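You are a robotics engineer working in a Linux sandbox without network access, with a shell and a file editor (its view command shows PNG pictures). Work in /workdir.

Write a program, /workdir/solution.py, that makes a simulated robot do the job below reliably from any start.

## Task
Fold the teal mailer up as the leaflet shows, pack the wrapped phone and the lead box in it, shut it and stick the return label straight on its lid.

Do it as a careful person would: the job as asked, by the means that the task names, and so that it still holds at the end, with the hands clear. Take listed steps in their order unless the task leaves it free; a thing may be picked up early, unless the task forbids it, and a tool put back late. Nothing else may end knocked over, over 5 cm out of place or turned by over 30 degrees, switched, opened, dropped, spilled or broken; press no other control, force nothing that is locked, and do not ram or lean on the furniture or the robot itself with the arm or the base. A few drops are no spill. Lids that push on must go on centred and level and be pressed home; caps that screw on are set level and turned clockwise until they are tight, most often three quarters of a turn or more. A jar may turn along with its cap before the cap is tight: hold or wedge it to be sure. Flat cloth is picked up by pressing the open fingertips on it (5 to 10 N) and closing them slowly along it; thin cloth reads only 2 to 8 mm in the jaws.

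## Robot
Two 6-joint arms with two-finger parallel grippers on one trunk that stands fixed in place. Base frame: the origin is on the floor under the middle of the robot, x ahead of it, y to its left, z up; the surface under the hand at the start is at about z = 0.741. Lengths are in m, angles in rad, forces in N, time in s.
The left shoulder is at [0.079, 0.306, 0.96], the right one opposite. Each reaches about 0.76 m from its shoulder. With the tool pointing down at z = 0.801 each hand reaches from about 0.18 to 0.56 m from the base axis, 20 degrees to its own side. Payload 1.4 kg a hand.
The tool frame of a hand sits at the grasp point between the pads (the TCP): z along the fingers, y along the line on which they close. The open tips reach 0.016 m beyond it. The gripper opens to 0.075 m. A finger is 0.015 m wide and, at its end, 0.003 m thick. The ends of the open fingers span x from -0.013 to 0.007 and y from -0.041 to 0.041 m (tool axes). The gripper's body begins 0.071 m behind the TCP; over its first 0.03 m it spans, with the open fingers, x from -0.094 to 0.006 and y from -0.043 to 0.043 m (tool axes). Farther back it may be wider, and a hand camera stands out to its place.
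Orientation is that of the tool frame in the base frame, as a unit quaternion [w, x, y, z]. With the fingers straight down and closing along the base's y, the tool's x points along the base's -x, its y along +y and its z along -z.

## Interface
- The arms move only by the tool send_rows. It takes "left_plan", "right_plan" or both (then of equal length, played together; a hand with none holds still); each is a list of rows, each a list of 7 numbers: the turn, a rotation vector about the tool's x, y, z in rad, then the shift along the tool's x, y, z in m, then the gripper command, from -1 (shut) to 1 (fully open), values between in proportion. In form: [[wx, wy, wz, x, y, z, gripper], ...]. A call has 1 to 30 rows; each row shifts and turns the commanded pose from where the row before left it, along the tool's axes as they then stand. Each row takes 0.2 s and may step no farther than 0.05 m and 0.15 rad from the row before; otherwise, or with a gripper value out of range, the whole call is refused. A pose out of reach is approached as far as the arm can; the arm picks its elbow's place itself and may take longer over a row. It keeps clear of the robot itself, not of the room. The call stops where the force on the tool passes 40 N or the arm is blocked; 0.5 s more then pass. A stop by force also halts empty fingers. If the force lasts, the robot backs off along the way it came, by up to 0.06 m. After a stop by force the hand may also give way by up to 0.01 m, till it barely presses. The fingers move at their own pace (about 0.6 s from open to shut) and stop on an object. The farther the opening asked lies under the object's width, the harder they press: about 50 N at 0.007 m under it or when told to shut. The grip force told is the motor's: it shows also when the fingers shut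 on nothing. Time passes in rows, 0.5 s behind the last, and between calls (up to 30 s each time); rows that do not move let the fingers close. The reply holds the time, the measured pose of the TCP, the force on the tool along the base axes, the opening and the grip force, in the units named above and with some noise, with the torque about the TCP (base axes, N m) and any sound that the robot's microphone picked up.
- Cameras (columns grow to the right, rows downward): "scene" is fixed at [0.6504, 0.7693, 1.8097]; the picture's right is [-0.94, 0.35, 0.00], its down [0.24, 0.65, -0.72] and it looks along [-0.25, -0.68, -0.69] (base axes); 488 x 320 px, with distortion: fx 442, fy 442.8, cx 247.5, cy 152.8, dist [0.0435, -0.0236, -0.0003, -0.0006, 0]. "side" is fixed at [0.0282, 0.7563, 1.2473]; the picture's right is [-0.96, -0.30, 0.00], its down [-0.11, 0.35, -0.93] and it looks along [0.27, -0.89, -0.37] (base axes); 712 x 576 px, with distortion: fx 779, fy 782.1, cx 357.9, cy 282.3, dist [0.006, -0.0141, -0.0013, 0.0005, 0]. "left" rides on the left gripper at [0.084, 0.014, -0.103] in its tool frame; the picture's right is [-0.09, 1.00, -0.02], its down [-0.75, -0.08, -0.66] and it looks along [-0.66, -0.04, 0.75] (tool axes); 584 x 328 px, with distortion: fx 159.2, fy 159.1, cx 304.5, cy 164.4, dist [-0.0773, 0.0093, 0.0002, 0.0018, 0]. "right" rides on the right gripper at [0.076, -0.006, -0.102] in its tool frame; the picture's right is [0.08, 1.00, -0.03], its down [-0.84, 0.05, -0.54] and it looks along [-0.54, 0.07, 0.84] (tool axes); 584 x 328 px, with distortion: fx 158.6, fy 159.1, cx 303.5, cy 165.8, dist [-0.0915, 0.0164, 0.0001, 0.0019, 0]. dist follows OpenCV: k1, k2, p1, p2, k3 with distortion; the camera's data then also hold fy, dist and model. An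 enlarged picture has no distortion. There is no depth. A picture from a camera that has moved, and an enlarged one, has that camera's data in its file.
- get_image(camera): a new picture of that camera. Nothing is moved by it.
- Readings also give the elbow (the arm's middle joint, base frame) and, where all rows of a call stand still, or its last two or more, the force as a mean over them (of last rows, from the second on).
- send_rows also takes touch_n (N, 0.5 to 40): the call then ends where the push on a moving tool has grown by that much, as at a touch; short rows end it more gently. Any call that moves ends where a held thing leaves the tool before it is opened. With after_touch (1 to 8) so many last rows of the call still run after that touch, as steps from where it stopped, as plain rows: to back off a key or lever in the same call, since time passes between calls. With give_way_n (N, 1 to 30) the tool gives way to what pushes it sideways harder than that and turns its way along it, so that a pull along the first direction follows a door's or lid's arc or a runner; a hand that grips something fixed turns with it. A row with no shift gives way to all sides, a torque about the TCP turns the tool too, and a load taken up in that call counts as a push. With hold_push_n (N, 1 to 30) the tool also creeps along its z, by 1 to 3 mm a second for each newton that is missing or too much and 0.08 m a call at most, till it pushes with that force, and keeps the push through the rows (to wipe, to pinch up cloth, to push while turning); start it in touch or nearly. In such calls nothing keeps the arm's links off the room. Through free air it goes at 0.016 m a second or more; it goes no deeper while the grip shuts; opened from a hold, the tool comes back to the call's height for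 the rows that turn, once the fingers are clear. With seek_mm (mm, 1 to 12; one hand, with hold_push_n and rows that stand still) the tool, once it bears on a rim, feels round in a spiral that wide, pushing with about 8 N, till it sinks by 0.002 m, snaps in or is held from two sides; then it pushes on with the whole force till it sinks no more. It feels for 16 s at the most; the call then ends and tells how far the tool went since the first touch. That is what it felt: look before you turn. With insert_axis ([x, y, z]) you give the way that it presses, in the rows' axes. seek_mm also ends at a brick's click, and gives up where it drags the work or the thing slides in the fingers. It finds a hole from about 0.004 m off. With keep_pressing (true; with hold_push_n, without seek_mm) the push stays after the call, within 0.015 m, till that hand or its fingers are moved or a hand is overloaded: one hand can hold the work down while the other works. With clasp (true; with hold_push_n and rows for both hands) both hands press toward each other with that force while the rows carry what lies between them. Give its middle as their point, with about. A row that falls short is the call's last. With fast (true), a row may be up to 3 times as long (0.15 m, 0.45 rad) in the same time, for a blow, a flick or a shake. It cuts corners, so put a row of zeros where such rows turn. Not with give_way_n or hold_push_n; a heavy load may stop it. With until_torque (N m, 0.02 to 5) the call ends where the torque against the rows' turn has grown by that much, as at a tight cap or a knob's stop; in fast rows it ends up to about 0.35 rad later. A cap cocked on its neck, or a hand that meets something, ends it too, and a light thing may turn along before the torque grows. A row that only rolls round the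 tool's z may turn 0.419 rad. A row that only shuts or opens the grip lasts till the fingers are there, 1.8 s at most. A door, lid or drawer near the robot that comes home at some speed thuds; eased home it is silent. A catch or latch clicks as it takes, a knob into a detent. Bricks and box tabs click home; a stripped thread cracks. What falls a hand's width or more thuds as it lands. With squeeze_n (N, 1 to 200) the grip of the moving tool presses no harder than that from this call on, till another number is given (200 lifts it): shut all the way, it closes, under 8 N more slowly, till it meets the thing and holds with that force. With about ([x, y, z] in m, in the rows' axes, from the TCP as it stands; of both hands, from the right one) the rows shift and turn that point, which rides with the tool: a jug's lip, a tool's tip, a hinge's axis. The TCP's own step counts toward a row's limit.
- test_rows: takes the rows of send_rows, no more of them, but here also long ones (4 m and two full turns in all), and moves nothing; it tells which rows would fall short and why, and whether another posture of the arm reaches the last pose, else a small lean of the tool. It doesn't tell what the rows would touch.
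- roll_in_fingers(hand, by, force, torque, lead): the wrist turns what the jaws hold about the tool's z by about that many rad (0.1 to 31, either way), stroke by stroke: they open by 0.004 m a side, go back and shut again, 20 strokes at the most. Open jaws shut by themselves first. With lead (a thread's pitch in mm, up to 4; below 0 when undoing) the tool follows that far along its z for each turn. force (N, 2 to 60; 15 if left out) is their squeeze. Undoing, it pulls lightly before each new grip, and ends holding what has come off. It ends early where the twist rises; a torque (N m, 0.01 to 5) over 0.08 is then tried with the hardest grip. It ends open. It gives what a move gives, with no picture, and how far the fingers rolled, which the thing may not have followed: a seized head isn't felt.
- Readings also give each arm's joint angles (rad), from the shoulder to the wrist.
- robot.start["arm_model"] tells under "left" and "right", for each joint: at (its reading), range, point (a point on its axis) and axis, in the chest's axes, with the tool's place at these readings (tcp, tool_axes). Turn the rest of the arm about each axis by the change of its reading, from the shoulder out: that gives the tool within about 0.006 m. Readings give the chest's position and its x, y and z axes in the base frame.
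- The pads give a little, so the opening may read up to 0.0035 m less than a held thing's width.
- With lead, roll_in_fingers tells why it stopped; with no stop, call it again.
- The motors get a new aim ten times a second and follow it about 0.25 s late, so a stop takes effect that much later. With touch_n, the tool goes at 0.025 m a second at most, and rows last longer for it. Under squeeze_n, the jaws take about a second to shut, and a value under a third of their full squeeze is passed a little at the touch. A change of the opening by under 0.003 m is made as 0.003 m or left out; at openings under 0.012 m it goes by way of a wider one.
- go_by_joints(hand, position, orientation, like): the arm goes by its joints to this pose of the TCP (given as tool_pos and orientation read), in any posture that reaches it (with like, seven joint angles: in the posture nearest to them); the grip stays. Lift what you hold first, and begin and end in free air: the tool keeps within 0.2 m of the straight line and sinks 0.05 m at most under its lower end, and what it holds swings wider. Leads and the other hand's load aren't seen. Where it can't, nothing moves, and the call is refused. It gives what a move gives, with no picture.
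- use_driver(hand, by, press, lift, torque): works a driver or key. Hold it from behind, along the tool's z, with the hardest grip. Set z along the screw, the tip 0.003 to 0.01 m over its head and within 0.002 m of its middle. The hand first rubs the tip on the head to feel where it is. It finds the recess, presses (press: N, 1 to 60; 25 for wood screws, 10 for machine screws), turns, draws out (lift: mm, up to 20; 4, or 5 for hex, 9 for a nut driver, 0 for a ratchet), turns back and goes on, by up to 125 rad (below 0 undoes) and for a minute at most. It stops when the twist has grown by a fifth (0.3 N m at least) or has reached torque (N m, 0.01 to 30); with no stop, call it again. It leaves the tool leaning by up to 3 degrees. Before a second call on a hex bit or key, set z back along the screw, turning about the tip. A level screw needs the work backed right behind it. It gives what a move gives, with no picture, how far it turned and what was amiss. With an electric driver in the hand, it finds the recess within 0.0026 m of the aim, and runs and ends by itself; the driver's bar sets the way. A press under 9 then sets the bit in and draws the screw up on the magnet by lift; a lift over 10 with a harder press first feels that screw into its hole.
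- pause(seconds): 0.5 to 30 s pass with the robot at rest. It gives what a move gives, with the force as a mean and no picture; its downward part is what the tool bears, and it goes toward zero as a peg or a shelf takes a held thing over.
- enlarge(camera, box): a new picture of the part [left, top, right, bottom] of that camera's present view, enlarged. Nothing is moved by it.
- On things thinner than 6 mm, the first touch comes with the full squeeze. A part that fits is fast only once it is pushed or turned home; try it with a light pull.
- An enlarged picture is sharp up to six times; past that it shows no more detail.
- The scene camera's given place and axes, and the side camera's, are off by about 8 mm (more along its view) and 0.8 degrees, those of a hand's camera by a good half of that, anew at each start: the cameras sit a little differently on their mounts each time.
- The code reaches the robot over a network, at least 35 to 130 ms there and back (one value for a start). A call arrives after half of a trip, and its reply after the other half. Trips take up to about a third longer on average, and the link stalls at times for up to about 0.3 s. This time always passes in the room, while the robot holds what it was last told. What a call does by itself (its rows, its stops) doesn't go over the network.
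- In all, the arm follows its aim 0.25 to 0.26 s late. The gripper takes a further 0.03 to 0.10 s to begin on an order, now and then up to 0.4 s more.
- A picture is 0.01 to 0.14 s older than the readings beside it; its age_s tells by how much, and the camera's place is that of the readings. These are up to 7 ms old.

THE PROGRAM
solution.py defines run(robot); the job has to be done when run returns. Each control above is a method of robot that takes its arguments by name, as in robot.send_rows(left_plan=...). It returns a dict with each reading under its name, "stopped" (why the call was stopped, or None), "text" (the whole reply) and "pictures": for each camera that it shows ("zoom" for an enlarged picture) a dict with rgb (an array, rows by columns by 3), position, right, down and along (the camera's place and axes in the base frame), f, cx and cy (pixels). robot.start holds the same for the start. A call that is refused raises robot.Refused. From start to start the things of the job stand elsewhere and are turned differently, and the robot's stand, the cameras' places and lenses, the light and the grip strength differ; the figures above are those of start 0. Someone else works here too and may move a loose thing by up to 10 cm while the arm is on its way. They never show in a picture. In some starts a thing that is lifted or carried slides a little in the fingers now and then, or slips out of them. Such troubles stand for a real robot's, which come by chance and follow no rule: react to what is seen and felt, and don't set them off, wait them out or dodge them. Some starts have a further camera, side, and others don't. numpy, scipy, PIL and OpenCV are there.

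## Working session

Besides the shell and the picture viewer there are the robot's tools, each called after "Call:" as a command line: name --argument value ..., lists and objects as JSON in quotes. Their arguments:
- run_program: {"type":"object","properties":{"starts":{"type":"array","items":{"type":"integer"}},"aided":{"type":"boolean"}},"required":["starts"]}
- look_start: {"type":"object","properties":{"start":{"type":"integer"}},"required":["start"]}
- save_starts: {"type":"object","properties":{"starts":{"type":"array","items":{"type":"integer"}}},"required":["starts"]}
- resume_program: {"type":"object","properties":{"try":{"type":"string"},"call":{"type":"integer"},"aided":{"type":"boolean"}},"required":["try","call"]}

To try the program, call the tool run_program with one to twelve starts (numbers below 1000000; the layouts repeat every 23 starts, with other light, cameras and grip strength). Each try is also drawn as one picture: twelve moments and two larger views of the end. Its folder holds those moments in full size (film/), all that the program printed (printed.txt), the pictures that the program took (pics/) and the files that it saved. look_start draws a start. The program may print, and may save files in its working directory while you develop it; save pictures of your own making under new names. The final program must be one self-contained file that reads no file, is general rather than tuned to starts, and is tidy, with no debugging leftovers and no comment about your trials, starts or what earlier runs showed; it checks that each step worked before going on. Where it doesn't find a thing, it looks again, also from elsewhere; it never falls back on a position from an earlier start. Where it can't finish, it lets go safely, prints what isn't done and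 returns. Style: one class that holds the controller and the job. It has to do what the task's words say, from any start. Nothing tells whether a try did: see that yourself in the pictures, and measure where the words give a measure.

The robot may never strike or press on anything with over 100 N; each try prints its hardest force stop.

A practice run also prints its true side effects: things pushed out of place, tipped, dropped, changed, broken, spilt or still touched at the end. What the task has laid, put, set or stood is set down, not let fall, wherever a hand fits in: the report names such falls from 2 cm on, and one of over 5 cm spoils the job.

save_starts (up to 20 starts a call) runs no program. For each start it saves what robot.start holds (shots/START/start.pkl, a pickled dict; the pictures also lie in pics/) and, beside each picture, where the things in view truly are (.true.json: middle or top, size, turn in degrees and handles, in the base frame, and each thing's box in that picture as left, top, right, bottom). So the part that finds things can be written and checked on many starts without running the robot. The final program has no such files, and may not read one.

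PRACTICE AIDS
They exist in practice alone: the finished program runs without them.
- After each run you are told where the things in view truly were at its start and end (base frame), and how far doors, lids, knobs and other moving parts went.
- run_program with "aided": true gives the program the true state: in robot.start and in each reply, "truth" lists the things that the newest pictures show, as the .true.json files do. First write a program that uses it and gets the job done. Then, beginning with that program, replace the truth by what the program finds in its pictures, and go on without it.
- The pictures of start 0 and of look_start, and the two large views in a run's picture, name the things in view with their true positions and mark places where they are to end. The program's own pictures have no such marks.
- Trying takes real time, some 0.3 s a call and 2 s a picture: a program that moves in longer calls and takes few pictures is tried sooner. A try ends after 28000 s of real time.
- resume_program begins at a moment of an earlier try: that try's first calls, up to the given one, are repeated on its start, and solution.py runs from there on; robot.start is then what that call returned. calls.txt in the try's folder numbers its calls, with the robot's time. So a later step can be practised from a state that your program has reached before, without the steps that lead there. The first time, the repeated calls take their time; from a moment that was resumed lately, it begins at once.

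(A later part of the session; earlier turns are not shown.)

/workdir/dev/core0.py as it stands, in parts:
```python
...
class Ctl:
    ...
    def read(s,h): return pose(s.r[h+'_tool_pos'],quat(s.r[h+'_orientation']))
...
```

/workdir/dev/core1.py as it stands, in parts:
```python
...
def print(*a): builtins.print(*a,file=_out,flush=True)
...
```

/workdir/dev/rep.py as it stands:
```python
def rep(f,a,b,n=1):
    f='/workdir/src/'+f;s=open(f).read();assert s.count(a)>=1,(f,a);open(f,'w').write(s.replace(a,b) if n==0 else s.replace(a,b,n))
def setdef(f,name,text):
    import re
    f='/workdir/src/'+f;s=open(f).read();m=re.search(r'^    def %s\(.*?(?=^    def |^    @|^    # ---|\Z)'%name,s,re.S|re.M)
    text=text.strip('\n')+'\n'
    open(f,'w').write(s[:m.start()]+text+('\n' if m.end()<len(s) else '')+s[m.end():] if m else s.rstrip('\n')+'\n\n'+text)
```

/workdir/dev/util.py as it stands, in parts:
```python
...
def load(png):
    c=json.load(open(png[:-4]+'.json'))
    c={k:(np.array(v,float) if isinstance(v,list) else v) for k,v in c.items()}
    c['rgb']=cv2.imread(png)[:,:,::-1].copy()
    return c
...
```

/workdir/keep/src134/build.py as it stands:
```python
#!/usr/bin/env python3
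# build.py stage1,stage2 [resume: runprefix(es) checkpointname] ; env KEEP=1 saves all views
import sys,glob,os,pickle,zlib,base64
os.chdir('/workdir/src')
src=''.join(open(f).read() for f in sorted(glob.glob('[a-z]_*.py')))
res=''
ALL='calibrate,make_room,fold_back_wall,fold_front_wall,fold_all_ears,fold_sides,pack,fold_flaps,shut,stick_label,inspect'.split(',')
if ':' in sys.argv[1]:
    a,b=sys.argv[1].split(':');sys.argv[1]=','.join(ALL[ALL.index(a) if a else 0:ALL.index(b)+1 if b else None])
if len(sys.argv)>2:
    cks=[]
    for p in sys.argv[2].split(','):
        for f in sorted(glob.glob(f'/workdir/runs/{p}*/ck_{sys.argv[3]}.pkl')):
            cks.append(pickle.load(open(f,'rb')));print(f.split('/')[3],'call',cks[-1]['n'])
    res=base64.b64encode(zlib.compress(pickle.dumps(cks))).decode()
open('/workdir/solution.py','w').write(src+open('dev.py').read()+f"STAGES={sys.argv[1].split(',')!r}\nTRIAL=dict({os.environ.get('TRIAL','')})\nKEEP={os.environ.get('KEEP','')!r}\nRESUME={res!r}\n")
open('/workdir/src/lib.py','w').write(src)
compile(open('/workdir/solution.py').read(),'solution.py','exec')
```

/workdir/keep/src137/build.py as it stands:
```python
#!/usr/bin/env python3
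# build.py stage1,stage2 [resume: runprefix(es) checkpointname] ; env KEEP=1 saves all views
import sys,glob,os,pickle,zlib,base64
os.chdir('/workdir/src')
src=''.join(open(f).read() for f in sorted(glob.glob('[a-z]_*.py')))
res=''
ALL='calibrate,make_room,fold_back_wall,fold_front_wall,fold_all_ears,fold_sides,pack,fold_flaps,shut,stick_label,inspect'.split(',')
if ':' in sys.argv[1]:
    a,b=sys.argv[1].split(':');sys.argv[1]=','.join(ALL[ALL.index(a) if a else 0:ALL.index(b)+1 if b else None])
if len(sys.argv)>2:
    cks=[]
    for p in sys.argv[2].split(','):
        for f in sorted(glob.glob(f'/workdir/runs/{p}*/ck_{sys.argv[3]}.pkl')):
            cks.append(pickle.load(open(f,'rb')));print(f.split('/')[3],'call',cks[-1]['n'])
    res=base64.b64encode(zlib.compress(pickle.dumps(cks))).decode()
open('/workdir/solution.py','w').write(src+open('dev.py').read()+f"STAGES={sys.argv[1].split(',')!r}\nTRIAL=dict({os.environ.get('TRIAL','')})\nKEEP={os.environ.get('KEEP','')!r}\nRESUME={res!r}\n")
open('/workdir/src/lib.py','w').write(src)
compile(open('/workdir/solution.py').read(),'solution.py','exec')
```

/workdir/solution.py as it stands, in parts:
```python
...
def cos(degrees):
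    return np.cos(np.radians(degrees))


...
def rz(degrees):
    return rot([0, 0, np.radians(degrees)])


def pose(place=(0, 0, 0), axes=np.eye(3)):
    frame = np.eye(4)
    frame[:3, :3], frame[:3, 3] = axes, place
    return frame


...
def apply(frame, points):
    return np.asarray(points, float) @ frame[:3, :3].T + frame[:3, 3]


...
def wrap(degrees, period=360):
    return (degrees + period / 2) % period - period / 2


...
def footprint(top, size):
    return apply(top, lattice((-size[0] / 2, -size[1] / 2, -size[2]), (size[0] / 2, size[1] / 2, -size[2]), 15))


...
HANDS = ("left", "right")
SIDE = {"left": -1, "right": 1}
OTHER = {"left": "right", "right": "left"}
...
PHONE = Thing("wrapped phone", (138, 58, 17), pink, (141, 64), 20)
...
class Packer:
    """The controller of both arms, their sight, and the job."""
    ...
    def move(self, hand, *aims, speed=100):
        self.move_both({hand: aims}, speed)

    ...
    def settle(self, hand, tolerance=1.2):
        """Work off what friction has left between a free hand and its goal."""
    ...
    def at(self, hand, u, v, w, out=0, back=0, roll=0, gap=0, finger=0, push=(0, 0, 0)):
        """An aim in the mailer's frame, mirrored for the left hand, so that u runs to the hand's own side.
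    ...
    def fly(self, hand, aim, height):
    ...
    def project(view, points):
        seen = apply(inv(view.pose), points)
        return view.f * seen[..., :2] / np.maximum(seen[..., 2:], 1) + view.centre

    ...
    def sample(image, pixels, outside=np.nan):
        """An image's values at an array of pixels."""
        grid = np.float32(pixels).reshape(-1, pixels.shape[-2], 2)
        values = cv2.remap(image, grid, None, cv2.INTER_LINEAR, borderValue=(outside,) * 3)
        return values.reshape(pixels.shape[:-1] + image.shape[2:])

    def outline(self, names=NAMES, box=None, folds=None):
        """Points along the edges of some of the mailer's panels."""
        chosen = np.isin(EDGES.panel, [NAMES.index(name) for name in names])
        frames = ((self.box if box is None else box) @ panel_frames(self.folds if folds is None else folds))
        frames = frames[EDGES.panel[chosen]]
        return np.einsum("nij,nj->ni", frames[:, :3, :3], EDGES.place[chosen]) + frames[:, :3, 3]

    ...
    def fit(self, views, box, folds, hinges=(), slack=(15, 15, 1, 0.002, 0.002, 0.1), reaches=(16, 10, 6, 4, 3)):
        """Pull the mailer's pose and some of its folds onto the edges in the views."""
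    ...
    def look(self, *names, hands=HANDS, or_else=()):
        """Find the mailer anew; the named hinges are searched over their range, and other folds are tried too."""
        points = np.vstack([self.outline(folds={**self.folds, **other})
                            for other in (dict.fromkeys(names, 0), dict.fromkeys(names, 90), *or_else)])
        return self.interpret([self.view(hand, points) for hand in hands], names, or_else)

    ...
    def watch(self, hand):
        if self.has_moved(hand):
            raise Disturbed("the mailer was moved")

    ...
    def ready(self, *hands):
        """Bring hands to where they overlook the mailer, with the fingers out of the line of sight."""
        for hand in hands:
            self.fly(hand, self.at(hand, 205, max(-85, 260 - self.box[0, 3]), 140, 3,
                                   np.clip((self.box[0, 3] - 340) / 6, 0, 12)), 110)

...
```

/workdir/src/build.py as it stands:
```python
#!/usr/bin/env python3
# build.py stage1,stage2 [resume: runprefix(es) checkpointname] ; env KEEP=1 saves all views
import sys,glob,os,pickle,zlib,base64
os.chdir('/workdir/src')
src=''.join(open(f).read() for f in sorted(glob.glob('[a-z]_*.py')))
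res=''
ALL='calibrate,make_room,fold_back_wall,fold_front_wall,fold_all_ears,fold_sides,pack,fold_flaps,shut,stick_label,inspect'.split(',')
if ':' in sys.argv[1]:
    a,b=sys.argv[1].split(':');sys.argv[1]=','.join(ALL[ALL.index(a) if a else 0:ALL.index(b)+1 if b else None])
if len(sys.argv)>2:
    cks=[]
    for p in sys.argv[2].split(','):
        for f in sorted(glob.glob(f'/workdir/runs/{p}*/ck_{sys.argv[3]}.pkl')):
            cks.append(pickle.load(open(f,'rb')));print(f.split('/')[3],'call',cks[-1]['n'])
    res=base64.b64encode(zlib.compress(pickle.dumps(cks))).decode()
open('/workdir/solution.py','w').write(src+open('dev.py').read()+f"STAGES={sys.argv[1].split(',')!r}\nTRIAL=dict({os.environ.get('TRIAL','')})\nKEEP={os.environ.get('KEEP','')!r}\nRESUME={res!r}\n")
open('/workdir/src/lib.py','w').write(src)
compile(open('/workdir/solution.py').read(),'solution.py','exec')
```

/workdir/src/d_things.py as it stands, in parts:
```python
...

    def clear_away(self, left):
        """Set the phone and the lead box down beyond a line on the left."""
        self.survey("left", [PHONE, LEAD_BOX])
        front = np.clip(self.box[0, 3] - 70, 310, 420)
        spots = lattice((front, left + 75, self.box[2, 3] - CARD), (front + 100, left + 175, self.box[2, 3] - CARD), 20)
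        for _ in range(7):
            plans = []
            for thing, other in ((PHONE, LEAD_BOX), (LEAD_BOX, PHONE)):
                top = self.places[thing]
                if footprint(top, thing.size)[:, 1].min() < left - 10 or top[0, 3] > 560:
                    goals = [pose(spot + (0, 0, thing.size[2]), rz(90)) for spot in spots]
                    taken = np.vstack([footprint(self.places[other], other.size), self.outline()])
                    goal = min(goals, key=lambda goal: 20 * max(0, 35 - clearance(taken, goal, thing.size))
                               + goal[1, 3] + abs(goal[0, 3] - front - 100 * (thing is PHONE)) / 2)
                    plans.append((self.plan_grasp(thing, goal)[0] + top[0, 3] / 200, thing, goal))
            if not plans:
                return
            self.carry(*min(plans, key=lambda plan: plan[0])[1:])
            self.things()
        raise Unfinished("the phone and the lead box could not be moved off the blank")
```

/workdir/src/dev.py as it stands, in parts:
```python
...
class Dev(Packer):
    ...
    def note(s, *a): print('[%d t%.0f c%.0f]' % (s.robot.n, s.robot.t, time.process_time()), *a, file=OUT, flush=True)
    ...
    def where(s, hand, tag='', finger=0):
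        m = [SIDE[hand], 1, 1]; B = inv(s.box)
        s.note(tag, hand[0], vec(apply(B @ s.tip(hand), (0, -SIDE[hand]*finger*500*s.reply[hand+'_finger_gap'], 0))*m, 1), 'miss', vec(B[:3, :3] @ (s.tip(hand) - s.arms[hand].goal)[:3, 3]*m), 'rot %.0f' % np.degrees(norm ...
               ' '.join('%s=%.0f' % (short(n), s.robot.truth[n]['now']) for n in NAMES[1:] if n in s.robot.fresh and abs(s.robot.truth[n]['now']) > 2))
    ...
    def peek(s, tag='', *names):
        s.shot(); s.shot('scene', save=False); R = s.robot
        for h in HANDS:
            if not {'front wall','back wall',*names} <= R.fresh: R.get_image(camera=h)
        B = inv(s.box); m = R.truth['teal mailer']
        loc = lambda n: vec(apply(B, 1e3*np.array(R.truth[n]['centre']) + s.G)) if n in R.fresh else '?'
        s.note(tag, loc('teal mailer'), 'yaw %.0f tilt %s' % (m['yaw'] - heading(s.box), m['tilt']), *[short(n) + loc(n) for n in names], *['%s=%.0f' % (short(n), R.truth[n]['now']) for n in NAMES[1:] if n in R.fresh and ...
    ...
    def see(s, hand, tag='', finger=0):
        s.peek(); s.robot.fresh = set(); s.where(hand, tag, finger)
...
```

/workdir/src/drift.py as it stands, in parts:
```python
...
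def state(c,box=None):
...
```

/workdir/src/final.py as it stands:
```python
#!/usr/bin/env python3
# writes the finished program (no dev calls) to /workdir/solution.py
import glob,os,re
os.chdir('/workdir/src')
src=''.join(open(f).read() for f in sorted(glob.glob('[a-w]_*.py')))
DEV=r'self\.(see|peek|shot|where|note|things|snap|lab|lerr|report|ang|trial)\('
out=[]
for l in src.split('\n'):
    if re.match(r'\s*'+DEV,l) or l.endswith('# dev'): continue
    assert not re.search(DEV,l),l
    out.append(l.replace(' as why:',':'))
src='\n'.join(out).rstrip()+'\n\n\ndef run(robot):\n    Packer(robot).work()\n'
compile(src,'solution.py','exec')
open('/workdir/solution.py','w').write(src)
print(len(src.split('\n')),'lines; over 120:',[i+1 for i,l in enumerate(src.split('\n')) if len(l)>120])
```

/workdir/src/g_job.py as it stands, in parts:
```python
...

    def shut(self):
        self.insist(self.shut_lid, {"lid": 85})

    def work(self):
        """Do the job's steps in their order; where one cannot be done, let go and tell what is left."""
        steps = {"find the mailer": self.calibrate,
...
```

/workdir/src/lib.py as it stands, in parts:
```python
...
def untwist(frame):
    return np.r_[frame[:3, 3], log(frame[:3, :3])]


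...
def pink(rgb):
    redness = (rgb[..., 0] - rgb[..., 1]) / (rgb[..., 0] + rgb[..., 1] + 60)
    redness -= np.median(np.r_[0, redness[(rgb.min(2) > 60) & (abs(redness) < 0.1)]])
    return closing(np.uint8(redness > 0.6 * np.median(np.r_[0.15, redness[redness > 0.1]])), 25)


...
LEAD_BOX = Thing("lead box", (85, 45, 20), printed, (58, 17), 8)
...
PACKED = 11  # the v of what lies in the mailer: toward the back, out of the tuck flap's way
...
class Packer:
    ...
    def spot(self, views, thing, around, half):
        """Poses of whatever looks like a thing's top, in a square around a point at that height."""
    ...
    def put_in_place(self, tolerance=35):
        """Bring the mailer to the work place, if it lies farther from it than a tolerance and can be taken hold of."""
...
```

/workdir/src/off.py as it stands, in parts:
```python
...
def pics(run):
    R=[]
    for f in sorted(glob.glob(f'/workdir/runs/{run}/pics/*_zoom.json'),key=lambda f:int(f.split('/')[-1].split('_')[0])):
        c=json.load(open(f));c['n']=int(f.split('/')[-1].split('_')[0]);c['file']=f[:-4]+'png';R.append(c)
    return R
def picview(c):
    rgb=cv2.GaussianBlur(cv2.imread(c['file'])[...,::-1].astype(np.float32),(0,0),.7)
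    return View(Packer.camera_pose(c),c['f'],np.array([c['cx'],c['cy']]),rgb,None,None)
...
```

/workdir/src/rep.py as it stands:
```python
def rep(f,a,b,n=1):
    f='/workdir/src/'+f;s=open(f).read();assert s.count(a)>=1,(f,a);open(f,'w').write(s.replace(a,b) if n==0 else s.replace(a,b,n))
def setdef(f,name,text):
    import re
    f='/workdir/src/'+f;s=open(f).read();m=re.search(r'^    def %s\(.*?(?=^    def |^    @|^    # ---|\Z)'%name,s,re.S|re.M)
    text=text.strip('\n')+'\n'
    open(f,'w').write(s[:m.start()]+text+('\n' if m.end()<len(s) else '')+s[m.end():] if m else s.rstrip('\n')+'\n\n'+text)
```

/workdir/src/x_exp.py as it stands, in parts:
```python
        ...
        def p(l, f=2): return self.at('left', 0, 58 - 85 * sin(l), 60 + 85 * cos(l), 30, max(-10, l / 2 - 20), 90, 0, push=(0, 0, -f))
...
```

```bash
cd /workdir/src; python3 - <<'E'
from rep import *
rep('d_things.py','''    def clear_away(self, left):''','''    def phone_end(self, hand):
        """How far toward a hand's side the packed phone reaches, as the other hand sees it over the front wall."""
        view = self.view(OTHER[hand], self.outline())
        box = self.fit([view], self.box, self.folds, slack=(10, 10, 10, 0.03, 0.03, 0.05)).box
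        u, v = np.meshgrid(np.arange(40.0, 88), np.arange(-40.0, 50))
        grid = np.dstack([SIDE[hand] * u, v, np.full_like(u, PHONE.size[2])])
        red, green, blue = cv2.split(self.sample(view.rgb, self.project(view, apply(box, grid)), 0))
        wrap_seen = (red > 1.2 * green + 3) & (blue > 0.8 * green)
        return u[0, wrap_seen.sum(0) > 3].max(initial=0)

    def centre_phone(self):
        """Slide the phone by its bare end, the lead box riding on it, till both of the lid's wings would pass it."""
        for _ in range(3):
            ends = {hand: self.phone_end(hand) for hand in HANDS}
            rooms = {hand: 82 + 50 * cos(max(87, self.folds[hand + " lid wing"])) - ends[hand] for hand in HANDS}
            tight, hand = sorted(HANDS, key=rooms.get)
            shift = min(8 - rooms[tight], (rooms[hand] - rooms[tight]) / 2)
            self.note('ends', ends, 'rooms', rooms)
            if rooms[tight] > 2 or shift < 2 or abs(sum(ends.values()) - PHONE.mark_size[0]) > 10:
                return
            self.draw_phone(hand, ends[hand] - 11, shift)

    def draw_phone(self, hand, start, shift):
        """Draw the packed phone toward a hand's side, with the fingertips on its top at a given u."""
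        def pad(u, above=0, press=0, pull=0):
            return self.at(hand, u, 4 - min(0.8 * above, 50), PHONE.size[2] + 4 + above, -8, 40, 15,
                           push=(pull, 0, -press))

        end = start + shift
        self.fly(hand, pad(start, 70), 120)
        self.move(hand, pad(start, 28), speed=60)
        self.settle(hand)
        self.watch(OTHER[hand])
        self.peek('draw', 'wrapped phone', 'lead box')
        self.move(hand, pad(start, 2), pad(start, 0, 4), speed=30)
        self.see(hand, 'on')
        self.move(hand, pad(end, 0, 4, 3), speed=30)
        self.see(hand, 'drawn')
        self.move(hand, pad(end), pad(end, 12), speed=30)
        self.peek('drawn', 'wrapped phone', 'lead box')
        self.move(hand, pad(end, 62))
        self.ready(hand)
        self.look()

    def clear_away(self, left):''')
E
sed -n 60,81p x_exp.py; ./build.py pack >/dev/null; ./final.py >/dev/null; cp ../keep/final137.py ../solution.py; cd ..; dev/T <<'E'
import multiprocessing as mp
cv2.setNumThreads(1)
def one(f):
    d=pickle.load(open(f,'rb'))
    if len(d['views'])<2 or 'wrapped phone' not in d['truth'] or 'teal mailer' not in d['truth']: return
    box,folds=d['after']
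    if folds['right wall top']<85 or folds['lid']>20 or folds['left lid wing']<60: return
    m=d['truth']['teal mailer'];T=pose(1e3*np.array(m['centre']),rz(m['yaw']));ph=d['truth']['wrapped phone'];p=apply(inv(T),1e3*np.array(ph['centre']))
    j=Packer.__new__(Packer);j.box,j.folds=box,folds;V=dict(zip(HANDS,map(mkview,d['views'])));j.view=lambda h,pts:V[h]
    l,r=[j.phone_end(h) for h in HANDS]
    return f.split('/')[3],l,r,p[0],wrap(ph['yaw']-m['yaw'],90),max(ph['size'])*1e3
fs=[f for n in range(100,139) for f in sorted(glob.glob(f'/workdir/runs/{n}_start*/look*.pkl'))]
with mp.Pool(4) as p: R=[r for r in p.map(one,fs) if r]
print(len(R));last=None
for r in R:
    if r[0]!=last: print('\n',r[0],'L%.0f'%r[5],end=': ');last=r[0]
    print('%d/%.0f%+.0f'%(r[1]+r[2],r[3],(r[2]-r[1])/2-r[3]),end=' ')
E
```

```text
        self.move(hand, *map(finger,(160,135,110,85,70)), speed=70);S('back')
        self.move(hand, *way_in[::-1]);S('out')
        self.let_go("right");S('letgo')
        self.ready(*HANDS);S('ready')

    def st(self,hand):
        self.shot('scene',save=False);self.robot.get_image(camera=OTHER[hand]);T=self.robot.truth;B=inv(self.box);m=np.array([SIDE[hand],1,1])
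        L=lambda n:(apply(B,1e3*np.array(T[n]['centre'])+self.G)*m)[:2]
        return vec((B@self.tip(hand))[:3,3]*m-(47,-56,0),1)+'b'+vec(L('teal mailer'))+'c'+vec(L('lead box')-L('teal mailer'))+'F'+vec(B[:3,:3]@self.reply[hand+'_ft_force']*m)

    def holds_test(self):
        for hand,press,sq in (('left',8,30),('right',8,30),('left',8,30),('left',8,10),('left',3,30),('left',14,30)):
            self.fly(hand, self.wall_grip(hand, 40, height=75), 80)
            self.move(hand, *[self.wall_grip(hand, gap, height=height) for gap, height in [(40, 48), (17, 38),(13, 6)]], speed=60)
            self.settle(hand);r=[self.st(hand)]
            self.squeeze(hand, 3);r+=[self.st(hand)]
            self.move(hand, self.wall_grip(hand), self.wall_grip(hand, press=press), speed=20);r+=[self.st(hand)]
            self.squeeze(hand, sq);r+=[self.st(hand)]
            self.wait(15);r+=[self.st(hand)]
            self.move(hand, self.arms[hand].goal);r+=[self.st(hand)]
            self.note('H',hand[0],press,sq,' '.join(r))
            self.leave_front_wall(hand);self.ready(hand);self.look()
148

 100_start6 L138: 145/-7-2 
 101_start18 L138: 144/1+1 
 102_start6 L138: 144/-7-2 
 103_start18 L138: 145/1+0 
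 104_start6 L138: 145/-7-2 
 105_start18 L138: 144/2+0 
 106_start6 L138: 145/-8-1 
 107_start6 L138: 145/-7-2 
 108_start18 L138: 145/1+0 139/1+2 147/-1+0 
 111_start14 L138: 142/-5+1 142/-4+0 141/-4-0 145/-4-2 
 111_start15 L138: 139/-2+0 139/-2+0 138/-1+0 139/-3+1 
 111_start4 L138: 147/-5+0 146/-4+0 149/-5-1 
 111_start5 L138: 140/-4-0 140/-2-0 144/-2-2 
 112_start23 L138: 139/-0+1 140/-0+0 139/2-1 140/1+0 
 112_start25 L138: 141/-4+1 140/-3+0 142/-5+1 
 112_start29 L138: 141/-5+0 141/-5+0 141/-4-1 141/-4-1 
 112_start31 L138: 142/-2+0 142/-2+0 144/-2+0 
 112_start33 L138: 140/-4+0 138/-3-1 142/-4-1 
 112_start36 L138: 69/-3+38 69/-2+36 67/-4+37 139/-3+1 141/-5+2 
 112_start38 L138: 139/-3-1 139/-3+0 140/-2+0 140/-1-1 
 112_start43 L138: 141/-4-0 142/-2-1 142/-2-1 
 112_start44 L138: 143/-2+1 142/-1+1 142/0+0 132/-1+1 
 118_start24 L138: 141/-7+0 142/-6+1 141/-6+0 141/-6+0 
 118_start26 L138: 143/-5+1 143/-4-1 143/-4-0 144/-5-0 
 118_start27 L138: 144/1-1 143/0-0 143/0+0 144/0-0 
 118_start28 L138: 144/-6+1 144/-6+0 144/-3+1 147/-2-2 
 118_start30 L138: 144/1+0 143/2-0 145/1+1 145/1-1 146/1-1 
 118_start32 L138: 141/-4-1 140/-1-1 140/-1-1 142/-1-2 
 118_start34 L138: 142/-7+1 144/-6+1 144/-5-0 145/-6+2 
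 118_start35 L138: 147/-5-1 146/-4-1 148/-4-1 
 118_start39 L138: 141/-2-1 141/-0-0 140/1-1 140/2-2 143/-1-0 
 118_start40 L138: 143/-2+1 143/-1-0 143/-3+1 
 118_start41 L138: 139/-6-4 139/-4-2 140/-3-3 139/-2-2 142/-2-4 
 125_start41 L138: 144/-4+0 143/-3-1 147/-3-1 
 126_start115 L138: 143/0-1 142/3-0 140/7+0 144/6-1 
 126_start128 L138: 143/-4-1 143/-5+0 144/-6-0 
 126_start231 L138: 139/-4-0 139/-3-1 139/-3-1 140/-2-1 
 126_start242 L138: 141/-7-1 142/-7-1 142/-6-1 144/-6-2 
 126_start243 L138: 144/-3-1 144/-4+1 143/-1+0 147/-1-0 
 126_start252 L138: 142/-3-0 142/-3-0 142/1-0 145/0-2 
 138_start301 L138: 141/-4-1 141/-5+1 141/-4-1 143/-5-0 
 138_start307 L138: 143/2-0 143/2-0 142/3-1 144/2-1 
 138_start314 L138: 142/-6-0 142/-6-0 142/-6+1 141/-0-0 141/-0+1 
 138_start317 L138: 142/1+1 142/2+0 142/6+1 140/8-0 142/6-0 144/5+0 
```

```bash
cd /workdir; ls runs | cut -d_ -f1 | uniq -c | tail -22 | tr '\n' ' '; dev/T <<'E'
import multiprocessing as mp,os
from drift import state
cv2.setNumThreads(1)
def one(run):
    calls=[l.split() for l in open(f'/workdir/runs/{run}/calls.txt') if 'enlarge' in l];P=pics(run);N=[int(c[0]) for c in calls]
    pairs=[k for k in range(len(N)-1) if N[k+1]==N[k]+1 and N[k]-1 not in N and N[k]+2 not in N and float(calls[k][1])>700]
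    if len(pairs)<6: return
    k=pairs[-5];out={}
    for h,i in (('right',0),('left',1)):
        b,c,s=state(P[k+i])
        if b.share<.5: return
        u, v = np.meshgrid(np.arange(40.0, 88), np.arange(-40.0, 50));grid = np.dstack([SIDE[h] * u, v, np.full_like(u, 17)]);V=picview(P[k+i])
        out[h]=Packer.sample(V.rgb,Packer.project(V,apply(b.box,grid)),0)
    return run,out
runs=[d.split('/')[-1] for n in range(113,138) for d in sorted(glob.glob(f'/workdir/runs/{n}_start*')) if not os.path.exists(d+'/out.txt')]
with mp.Pool(4) as p: R=[r for r in p.map(one,runs) if r]
pickle.dump(R,open('/workdir/view/ends.pkl','wb'));print(len(runs),len(R))
T=[np.pad(np.hstack([o['left'][::-1,::-1],o['right'][::-1]]),((1,1),(2,2),(0,0)),constant_values=255) for r,o in R];T+=[T[0]*0]*(-len(T)%8)
im=np.vstack([np.hstack(T[k:k+8]) for k in range(0,len(T),8)])
cv2.imwrite('/workdir/view/a.png',cv2.resize(np.uint8(np.clip(im*1.5,0,255))[...,::-1],None,fx=1.6,fy=1.6))
E
```

```text
     12 118       1 119       6 120      12 121      12 122      11 123       1 124       1 125       8 126       1 127       1 128       1 129       1 130       1 131       1 132       1 133      12 134       1 135       1 136      12 137       4 138       1 139 61 48
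```

View /workdir/view/a.png

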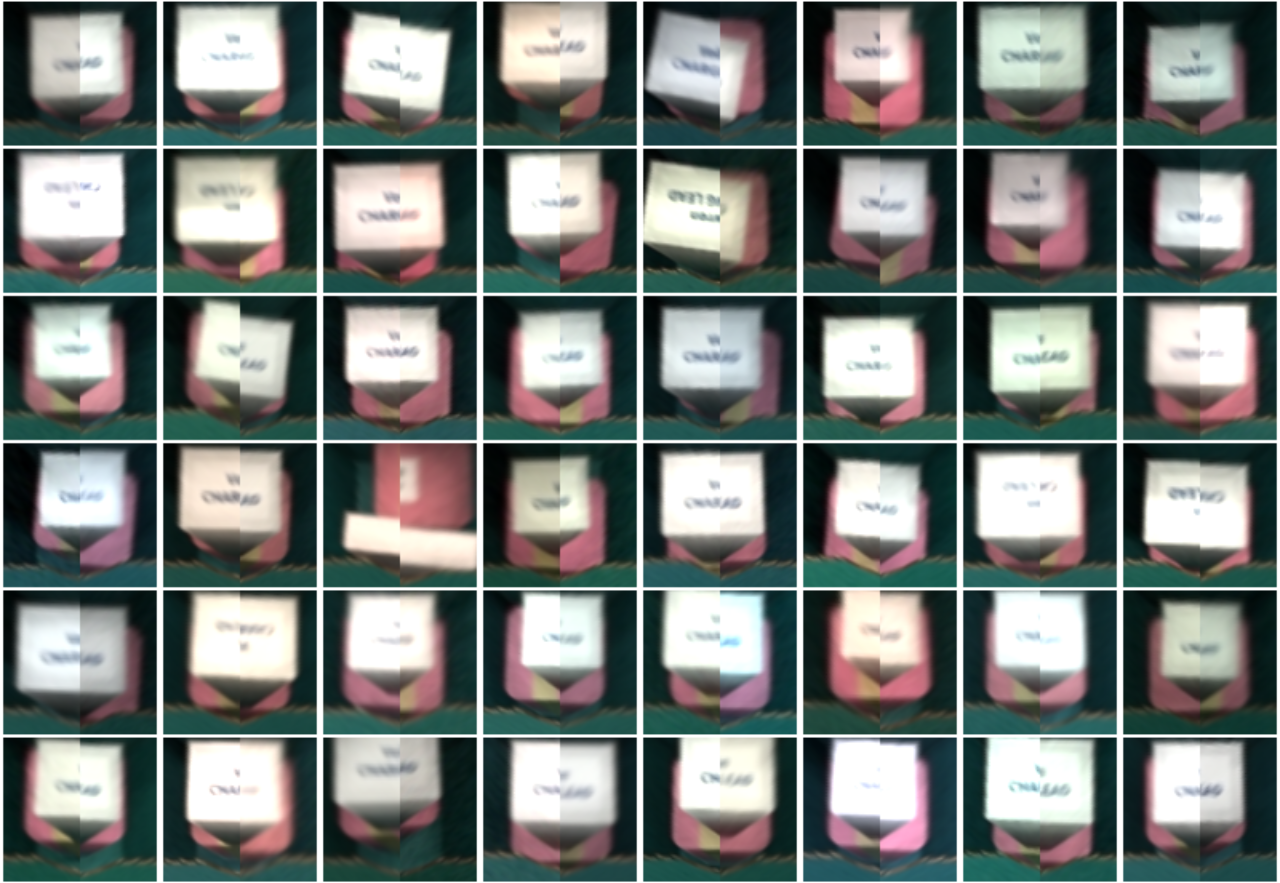

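```bash
cd /workdir; dev/T <<'E'
R=pickle.load(open('/workdir/view/ends.pkl','rb'));u=np.arange(40,88)
def a(x): r,g,b=cv2.split(x);return u[((r>1.2*g+3)&(b>.8*g)).sum(0)>3].max(initial=0)
def b(x): r,g,b=cv2.split(x);return u[(r>1.3*g+5).sum(0)>3].max(initial=0)
def c(x): return u[pink(x).sum(0)>5].max(initial=0)
for k,(r,o) in enumerate(R):
    print(r.split('start')[1],*['%d,%d'%(f(o['left']),f(o['right'])) for f in (a,b,c)],end=' | ' if k%4<3 else '\n')
import multiprocessing as mp
cv2.setNumThreads(1)
def one(f):
    d=pickle.load(open(f,'rb'))
    if len(d['views'])<2 or 'lead box' not in d['truth'] or 'teal mailer' not in d['truth']: return
    box,folds=d['after']
    if folds['right wall top']<85 or folds['lid']>20 or folds['tuck flap']<30: return
    m=d['truth']['teal mailer'];T=pose(1e3*np.array(m['centre']),rz(m['yaw']));p=apply(inv(T),1e3*np.array(d['truth']['lead box']['centre']))
    j=Packer.__new__(Packer);j.box,j.folds=box,folds;o=[]
    for v in map(mkview,d['views']):
        b=j.fit([v], j.box, j.folds, slack=(10, 10, 10, 0.03, 0.03, 0.05)).box
        s=j.spot([v],LEAD_BOX,apply(b,(0,PACKED,38)),70)
        o.append('%+.0f'%((inv(b)@s[0])[0,3]-p[0]) if s else 'x')
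    return '%.0f:'%p[0]+''.join(o)
fs=[f for n in range(100,139) for f in sorted(glob.glob(f'/workdir/runs/{n}_start*/look*.pkl'))]
with mp.Pool(4) as p: print(*[r for r in p.map(one,fs) if r])
E
```

```text
115 63,73 0,72 0,73 | 117 74,68 73,67 73,68 | 121 77,63 77,62 87,62 | 125 73,66 71,65 68,65
128 70,68 0,67 67,68 | 129 77,67 76,67 87,66 | 130 73,66 71,64 74,67 | 134 76,68 73,65 87,68
135 78,64 77,63 78,63 | 136 76,68 75,68 76,68 | 137 80,63 79,62 79,61 | 230 63,76 0,75 0,74
231 0,70 0,69 0,69 | 233 71,74 70,71 70,74 | 234 75,70 74,69 74,69 | 235 72,72 71,71 71,72
237 77,68 75,66 87,68 | 239 74,66 73,64 74,65 | 241 71,72 70,71 69,71 | 242 73,71 73,70 72,71
246 0,76 0,73 0,87 | 247 72,68 71,68 72,68 | 232 59,75 0,72 0,87 | 236 68,76 67,75 67,81
238 70,74 69,70 70,74 | 240 69,72 68,71 0,71 | 243 56,84 55,83 54,87 | 244 76,68 75,68 87,68
245 73,68 72,67 72,67 | 249 76,69 75,68 78,69 | 250 74,69 72,68 73,68 | 251 71,72 71,71 70,72
252 0,78 0,76 0,87 | 300 72,71 71,70 71,70 | 302 76,68 74,67 76,67 | 303 74,67 73,64 74,67
305 71,69 70,65 70,71 | 306 73,73 73,72 72,71 | 308 73,68 71,66 73,68 | 311 72,70 71,69 71,71
304 75,67 74,66 74,67 | 312 70,73 69,72 69,72 | 314 78,64 77,63 79,63 | 315 71,71 69,69 70,71
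316 70,72 69,70 69,71 | 318 72,70 71,69 72,69 | 321 68,72 66,70 68,72 | 322 74,67 73,65 74,66
-3:+0+8 -2:-0-1 -2:-0-0 -2:+0-1 -2:-0+7 -2:+0-1 -3:+0+0 -2:-0+0 -3:+0-1 -2:-0-1 -4:+0-1 -5:-1+1 -3:+1-0 -8:xx -3:-1+2 -3:-2+2 -9:-1+1 -3:+0-0 -8:-0+2 0:+1-1 -6:-2+1 -4:+0-1 -4:-0-0 -3:-2x -4:x-2 -7:+0+2 -5:-2+5 -1:-2+0 -3:-3+2 2:-0+1 -6:+1-0 -1:-1+2 4:+1-0 -6:-0+1 0:-0-1 -27:xx 4:-2x -3:-1+2 -2:+1-1 -8:-1+4 2:-9+1 2:-7+0 -5:-1+1 0:-1+2 1:+1+1 4:+1-1
```

```bash
cd /workdir/src; python3 - <<'E'
from rep import *
s=open('d_things.py').read()
a=s.index('    def phone_end');b=s.index('    def draw_phone')
s=s[:a]+'''    def packed_ends(self, hand):
        """How far toward a hand's side the packed phone and lead box reach, as the other hand sees them."""
        view = self.view(OTHER[hand], self.outline())
        box = self.fit([view], self.box, self.folds, slack=(10, 10, 10, 0.03, 0.03, 0.05)).box
        u, v = np.meshgrid(np.arange(20.0, 88), np.arange(-40.0, 50))
        tops = [np.dstack([SIDE[hand] * u, v, 0 * u + w]) for w in np.cumsum([PHONE.size[2], LEAD_BOX.size[2]])]
        lower, upper = (self.sample(view.rgb, self.project(view, apply(box, top)), 0) for top in tops)
        paper = 1 + np.percentile(lower, 90, axis=(0, 1))
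        marks = (lower / paper) @ (1, -1.25, 0) > 0.02, (upper > 0.75 * paper).all(2)
        return [u[0, mark.sum(0) > 3].max(initial=0) for mark in marks]

    def centre_phone(self):
        """Slide the phone by a bare end, the lead box riding on it, till both of the lid's wings would pass it."""
        for _ in range(3):
            phone, lead, room = {}, {}, {}
            for hand in HANDS:
                phone[hand], lead[hand] = self.packed_ends(hand)
                room[hand] = 82 + 50 * cos(max(87, self.folds[hand + " lid wing"])) - phone[hand]
            tight, loose = sorted(HANDS, key=room.get)
            unseen = 143 - phone[tight] - phone[loose]
            shift = min(7 - room[tight], (room[loose] - unseen - room[tight]) / 2)
            bare = {tight: 74 - lead[tight], loose: phone[loose] + unseen - lead[loose]}
            self.note('ends', *phone.values(), 'lead', *lead.values(), 'rooms %.0f %.0f' % tuple(room.values()))
            if room[tight] > 1 or shift < 2 or abs(sum(lead.values()) - LEAD_BOX.size[0]) > 12:
                return
            hand = max(HANDS, key=bare.get)
            self.slide_phone(hand, lead[hand] + 15, shift if hand == loose else -shift)

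'''+s[b:]
s=s.replace('def draw_phone','def slide_phone').replace('"""Draw the packed phone','"""Slide the packed phone')
open('d_things.py','w').write(s)
E
./build.py pack >/dev/null; cp ../keep/final137.py ../solution.py; cd ..; dev/T <<'E'
import multiprocessing as mp
cv2.setNumThreads(1)
def one(f):
    d=pickle.load(open(f,'rb'))
    if len(d['views'])<2 or not {'wrapped phone','lead box','teal mailer'}<=set(d['truth']): return
    box,folds=d['after']
    if folds['right wall top']<85 or folds['lid']>20 or folds['left lid wing']<60: return
    m=d['truth']['teal mailer'];T=pose(1e3*np.array(m['centre']),rz(m['yaw']));E=[]
    for t in (PHONE,LEAD_BOX):
        ph=d['truth'][t.name];u=footprint(inv(T)@pose(1e3*np.array(ph['centre']),rz(m['yaw']+wrap(ph['yaw']-m['yaw'],90))),t.size)[:,0];E.append((-u.min(),u.max()))
    j=Packer.__new__(Packer);j.box,j.folds=box,folds;V=dict(zip(HANDS,map(mkview,d['views'])));j.view=lambda h,pts:V[h]
    M=np.array([j.packed_ends(h) for h in HANDS]).T
    return f[14:],(M-E).ravel(),[82+50*cos(max(87,folds[h+' lid wing']))-M[0,i] for i,h in enumerate(HANDS)],folds['tuck flap']
fs=[f for n in range(100,139) for f in sorted(glob.glob(f'/workdir/runs/{n}_start*/look*.pkl'))]
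with mp.Pool(4) as p: R=[r for r in p.map(one,fs) if r]
A=np.array([r[1] for r in R]);print(len(R));print(np.percentile(A,[0,2,10,50,90,98,100],axis=0))
for r in R:
    if abs(r[1]).max()>5: print(r[:2])
print(sorted(round(min(r[2])) for r in R if r[3]>30))
R=pickle.load(open('/workdir/view/ends.pkl','rb'));u=np.arange(40,88)
f=lambda x:u[((x/(1+np.percentile(x,90,axis=(0,1))))@(1,-1.25,0)>.02).sum(0)>3].max(initial=0)
print(*['%d,%d'%(f(o['left']),f(o['right'])) for r,o in R])
E
```

```text
148
[[-73.5  -6.2  -6.5  -6.7]
 [-10.4  -5.7  -5.9  -6. ]
 [ -0.8  -1.3  -4.5  -5. ]
 [  1.1   1.   -0.8  -0.8]
 [  3.3   2.5   2.4   2.2]
 [  5.1   3.4   3.3   4. ]
 [  6.    3.9   7.2   7.3]]
('108_start18/look0657.pkl', array([-6.5, -1.5,  0.6, -1.4]))
('111_start14/look0597.pkl', array([ 1.6,  1.4, -4.7, -5.1]))
('111_start14/look0637.pkl', array([ 4.5,  1.5, -5.3, -5.3]))
('111_start4/look0634.pkl', array([ 5.4,  2.6, -4.3, -2.7]))
('111_start5/look0616.pkl', array([ 5.1,  1.9, -4.2, -3. ]))
('112_start36/look0642.pkl', array([-72.6,   2.7,  -1.2,  -0.6]))
('112_start36/look0660.pkl', array([-71. ,   2. ,  -1.7,  -0.3]))
('112_start36/look0688.pkl', array([-73.5,   1.5,  -0.6,  -2.1]))
('112_start44/look0662.pkl', array([-5.5, -2.5, -3.8, -2. ]))
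('118_start27/look0723.pkl', array([ 2.4,  0.6, -4.8, -6. ]))
('118_start27/look0754.pkl', array([ 1. ,  1. , -5.6, -6.2]))
('118_start27/look0778.pkl', array([ 1.5,  1.5, -5. , -5.8]))
('118_start27/look0796.pkl', array([ 2. ,  2. , -5.9, -5.9]))
('118_start28/look0670.pkl', array([ 6. ,  3. , -2.9, -2.9]))
('118_start30/look0762.pkl', array([ 0.3,  0.9, -5.8, -5.9]))
('118_start30/look0787.pkl', array([ 1.3,  1.7, -5.4, -6.6]))
('118_start30/look0811.pkl', array([ 1. ,  2.1, -5.8, -5.9]))
('118_start30/look0830.pkl', array([ 2.3,  1. , -6.2, -5.3]))
('118_start30/look0848.pkl', array([ 3.3,  0. , -6.5, -6.7]))
('118_start35/look0680.pkl', array([ 2.1, -0.2, -5.4, -5.1]))
('118_start35/look0729.pkl', array([ 2.4,  0.3, -4.4, -5.1]))
('118_start41/look0653.pkl', array([ 0.4, -5.7, -0.6, -0.3]))
('118_start41/look0684.pkl', array([-0.1, -5.2, -1.6, -0.4]))
('118_start41/look0715.pkl', array([ 0.1, -6.2, -1.4, -1.2]))
('118_start41/look0739.pkl', array([-0. , -6. , -2.5, -0.8]))
('118_start41/look0757.pkl', array([ 2. , -6. ,  0. , -1.6]))
('125_start41/look0907.pkl', array([ 1. , -1.9,  4.1,  6.9]))
('125_start41/look0936.pkl', array([ 2.3, -3.3,  3.5,  7.1]))
('125_start41/look0952.pkl', array([5.2, 0.8, 7.2, 7.3]))
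('138_start307/look0661.pkl', array([ 1.3,  0.7, -2.9, -5.1]))
('138_start307/look0702.pkl', array([ 4. ,  2. , -4.3, -5.3]))
[1, 2, 2, 2, 2, 2, 3, 3, 3, 3, 3, 4, 4, 4, 4, 4, 5, 5, 5, 6, 6, 6, 6, 6, 7, 7, 7, 8, 8, 8, 8, 9, 9, 9, 9, 9, 10, 10, 10, 11, 11, 11, 11, 12, 12, 16]
0,73 73,68 77,62 70,65 70,68 77,67 74,67 76,68 77,63 76,68 79,61 0,75 0,70 71,74 75,69 72,72 77,68 74,66 70,72 73,71 0,76 72,68 62,76 67,75 70,74 68,71 55,83 76,68 73,68 76,69 73,68 71,72 0,78 72,70 75,67 74,67 71,71 73,72 73,68 72,70 75,67 69,72 78,64 70,71 70,71 72,69 68,72 74,67
```

```bash
cd /workdir; dev/T <<'E'
ims=[]
for f in ('118_start30/look0787','118_start27/look0754','125_start41/look0936','118_start41/look0715','112_start36/look0660'):
    d=pickle.load(open('/workdir/runs/'+f+'.pkl','rb'));T=d['truth'];print(f,[(T[n]['size'],T[n]['centre'][2]) for n in ('wrapped phone','lead box')],T['teal mailer']['centre'][2])
    j=Packer.__new__(Packer);j.box,j.folds=d['after'];r=[]
    for v in map(mkview,d['views']):
        b=j.fit([v], j.box, j.folds, slack=(10, 10, 10, 0.03, 0.03, 0.05)).box;print('   ',untwist(inv(j.box)@b)*(1,1,1,57,57,57))
        u,w=np.meshgrid(np.arange(-90.,90),np.arange(50.,-60,-1));r.append(j.sample(v.rgb,j.project(v,apply(b,np.dstack([u,w,0*u+37]))),0))
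    ims.append(np.vstack(r))
cv2.imwrite('/workdir/view/a.png',cv2.resize(np.uint8(np.hstack(ims))[...,::-1],None,fx=1.5,fy=1.5))
R=pickle.load(open('/workdir/view/ends.pkl','rb'));u=np.arange(40,88)
for k,c in ((1.15,.01),(1.1,.02)):
  f=lambda x:u[((x/(1+np.percentile(x,90,axis=(0,1))))@(1,-k,0)>c).sum(0)>3].max(initial=0)
  print(*['%d,%d'%(f(o['left']),f(o['right'])) for r,o in R])
E
```

```text
118_start30/look0787 [([0.138, 0.058, 0.017], 0.758), ([0.078, 0.041, 0.019], 0.776)] 0.749
    [ 0.4  0.1  0.5 -0.3  0.4 -0.3]
    [ 0.4 -0.5  1.5 -0.1  0.1  0.1]
118_start27/look0754 [([0.138, 0.058, 0.017], 0.744), ([0.078, 0.041, 0.019], 0.762)] 0.735
    [-0.5 -0.1 -2.2  0.   0.5 -0.2]
    [-0.1  0.6  1.4  0.3  0.2  0.4]
125_start41/look0936 [([0.138, 0.058, 0.017], 0.743), ([0.083, 0.044, 0.021], 0.756)] 0.734
    [-0.9  0.8  1.   0.5  0.1 -0.4]
    [ 1.8 -1.7  0.7  0.3  0.2 -0.3]
118_start41/look0715 [([0.138, 0.058, 0.017], 0.743), ([0.083, 0.044, 0.021], 0.762)] 0.734
    [-0.8  0.3  1.4  0.4 -0.  -0.2]
    [ 1.6 -2.9  0.2  0.1  0.2 -0. ]
112_start36/look0660 [([0.138, 0.058, 0.017], 0.749), ([0.087, 0.045, 0.019], 0.767)] 0.74
    [ 1.   0.7 -0.6  0.2  0.4  0.2]
    [-1.5  3.   3.7  0.5  0.6  0.6]
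66,74 74,68 78,64 72,66 72,69 77,67 74,67 77,69 78,64 76,68 80,62 66,76 0,71 71,75 76,70 72,73 77,69 74,67 71,73 74,72 60,78 73,69 64,77 68,76 71,75 69,72 56,84 77,69 73,68 76,69 74,69 72,73 0,79 72,71 76,68 75,68 71,72 73,73 74,69 72,71 75,68 70,73 79,64 71,72 70,72 73,70 69,73 75,68
67,74 74,68 77,64 73,66 71,69 77,67 74,67 76,69 78,64 76,68 80,62 66,76 0,71 71,75 75,70 72,73 77,68 74,67 71,73 73,72 61,77 73,69 65,77 68,76 70,75 70,72 56,84 76,69 73,68 76,69 74,69 72,72 0,78 72,71 76,68 75,68 71,72 73,73 74,69 72,71 75,68 70,73 78,64 71,72 70,72 73,70 69,72 75,68
```

View /workdir/view/a.png

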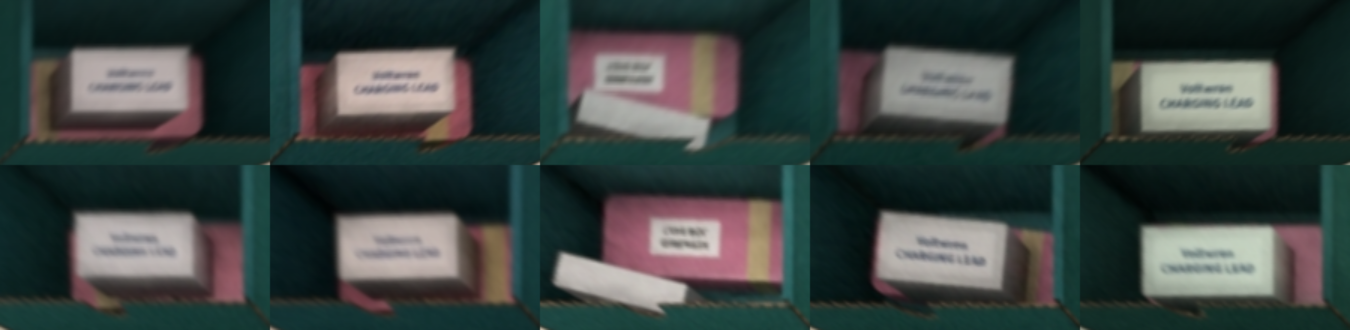

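```bash
cd /workdir/src; python3 - <<'E'
from rep import *
s=open('d_things.py').read()
a=s.index('    def packed_ends');b=s.index('    def clear_away')
s=s[:a]+'''    def packed_ends(self):
        """Look into the open mailer: how far the phone, and the lead box on it, reach toward each hand's side."""
        self.fly("left", self.at("left", 50, -85, 140, 3, 8), 140)
        view = self.view("left", self.outline())
        self.ready("left")
        box = self.fit([view], self.box, self.folds, slack=(10, 10, 10, 0.03, 0.03, 0.05)).box
        u, v = np.meshgrid(np.arange(-87.0, 88), np.arange(-28.0, 48))
        lower, upper = (self.sample(view.rgb, self.project(view, apply(box, np.dstack([u, v, 0 * u + w]))), 0)
                        for w in np.cumsum([PHONE.size[2], LEAD_BOX.size[2]]))
        paper = 1 + np.percentile(upper, 90, axis=(0, 1))
        marks = (lower / paper) @ (1, -1.15, 0) > 0.02, (upper > 0.8 * paper).all(2)
        cv2.imwrite('e%04d.png' % self.robot.n, np.hstack([lower[::-1, :, ::-1], 255 * np.dstack([marks[1], marks[1], marks[0]])[::-1]]))  # dev
        return [{hand: (SIDE[hand] * u[0, mark.sum(0) > 8]).max(initial=0) for hand in HANDS} for mark in marks]

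    def centre_phone(self):
        """Slide the phone by a bare end, the lead box riding on it, till both of the lid's wings would pass it."""
        for _ in range(3):
            phone, lead = self.packed_ends()
            room = {hand: 82 + 50 * cos(max(87, self.folds[hand + " lid wing"])) - phone[hand] for hand in HANDS}
            tight, loose = sorted(HANDS, key=room.get)
            shift = min(8 - room[tight], (room[loose] - room[tight]) / 2)
            misfit = max(abs(sum(ends.values()) - thing.size[0]) for ends, thing in ((phone, PHONE), (lead, LEAD_BOX)))
            self.note('ends', *phone.values(), 'lead', *lead.values(), 'rooms %.0f %.0f' % tuple(room.values()))
            if room[tight] > 1.5 or shift < 2 or misfit > 13:
                return
            hand = max(HANDS, key=lambda side: min(phone[side], 74) - lead[side])
            self.slide_phone(hand, lead[hand] + 15, shift if hand == loose else -shift)

    def slide_phone(self, hand, start, shift):
        """Slide the packed phone toward a hand's side, with the fingertips on its top at a given u."""
        def pad(u, above=0, press=0, pull=0):
            return self.at(hand, u, 4 - min(0.8 * above, 50), PHONE.size[2] + 4 + above, -8, 40, 15,
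                           push=(pull, 0, -press))

        end = start + shift
        self.fly(hand, pad(start, 70), 120)
        self.move(hand, pad(start, 28), speed=60)
        self.settle(hand)
        self.watch(OTHER[hand])
        self.peek('slide %s %.0f %.0f' % (hand, start, shift), 'wrapped phone', 'lead box')
        self.move(hand, pad(start, 2), pad(start, 0, 4), speed=30)
        self.where(hand, 'on')
        self.move(hand, pad(end, 0, 4, 3 * np.sign(shift)), speed=30)
        self.where(hand, 'slid')
        self.move(hand, pad(end), pad(end, 12), speed=30)
        self.peek('slid', 'wrapped phone', 'lead box')
        self.move(hand, pad(end, 62))
        self.ready(hand)
        self.look()

'''+s[b:]
open('d_things.py','w').write(s)
rep('g_job.py','''    def shut(self):
''','''    def shut(self):
        if self.folds["lid"] < 10:
            self.put_in_place()
            self.centre_phone()
''')
s=open('x_exp.py').read()
s+='''
    def upset(self):
        phone, lead = self.packed_ends();self.note('ends', *phone.values(), 'lead', *lead.values())
        k = int(self.arms['left'].zero[0]*1000) % 2
        hand = max(HANDS, key=lambda h: phone[h]);h = OTHER[hand] if k else hand
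        if lead[h] > 48: h = OTHER[h]
        self.slide_phone(h, lead[h] + 15, (84 - phone[hand]) * (1 if h == hand else -1))
'''
open('x_exp.py','w').write(s)
E
./build.py fold_flaps,upset,shut 138 pack; cd ..; dev/T <<'E'
F=dict(fw=89,bw=90,lfe=90,rfe=90,lbe=90,rbe=90,low=90,row=90,lwt=90,rwt=90,liw=90,riw=90,lW=93,rW=93,tf=55,l=3)
for X,Y,l in((428,90,3),(395,60,3),(460,125,0),(428,90,9)):
  j=dry('138_start317','pack',X,Y,**{**F,'l':l});j.ready(*HANDS);print(X,Y,l);j.watch=lambda h:0;j.lim=10
  j.fly("left", j.at("left", 50, -85, 140, 3, 8), 140);j.ready('left');print('-')
  for h,a,b in (('left',46,12),('right',62,-10)): j.slide_phone(h,a,b)
E
grep -h "look.*tf=" runs/138*/out.txt | head -12
```

```text
138_start301 call 594
138_start307 call 603
138_start314 call 604
138_start317 call 628
428 90 3
-
  l [ 46 -18  49] b/tf7 
  l [58 -6 33] b/tf10 
  r [ 62 -18  49] b/tf7 
  r [62  2 23] b/rW8 
  r [62  4 21] b/rW7 
  r [52 -6 33] b/tf10 
395 60 3
-
  l [ 46 -18  49] b/tf7 
  l [58 -6 33] b/tf10 
  r [ 62 -18  49] b/tf7 
  r [62  2 23] b/rW8 
  r [62  4 21] b/rW7 
  r [52 -6 33] b/tf10 
460 125 0
-
  r [62  2 23] b/rW10 
  r [62  4 21] b/rW9 
428 90 9
-
  l [ 46 -18  49] f/tf5 b/tf-5 
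  l [46  2 23] b/tf4 
  l [46  4 21] b/tf5 
  l [58  4 21] b/tf5 b/lW8 
  l [58 -6 33] b/tf-1 
  r [ 62 -18  49] f/tf5 b/tf-5 
  r [62  2 23] b/tf4 b/rW5 
  r [62  4 21] b/tf5 b/rW4 
  r [52  4 21] b/tf6 
  r [52 -6 33] b/tf0 
[678 t1020 c29] look 558 0.65 [429.  69.] -90.4 err [ 2. -1.] -0.4 tilt 0 fw=88 bw=90 l=1 tf=53
[702 t1026 c28] look 502 0.58 [430. 106.] -90.6 err [-0. -0.] -0.6 tilt 0 fw=88 bw=90 l=2 tf=55
[730 t1093 c34] look 384 0.44 [422.  70.] -91.9 err [ 1. -0.] 0.1 tilt 0 fw=88 bw=90 l=2 tf=55
[782 t1138 c34] look 581 0.67 [432.  73.] -89.0 err [3. 4.] 1.0 tilt 0 fw=88 bw=90 l=1 tf=52
```

```bash
cd /workdir/src; sed -i 's/if self.folds\["lid"\] < 10:/if self.folds["lid"] < 7:/' g_job.py; ./build.py fold_flaps,upset,shut 138 pack
```

```text
138_start301 call 594
138_start307 call 603
138_start314 call 604
138_start317 call 628
```

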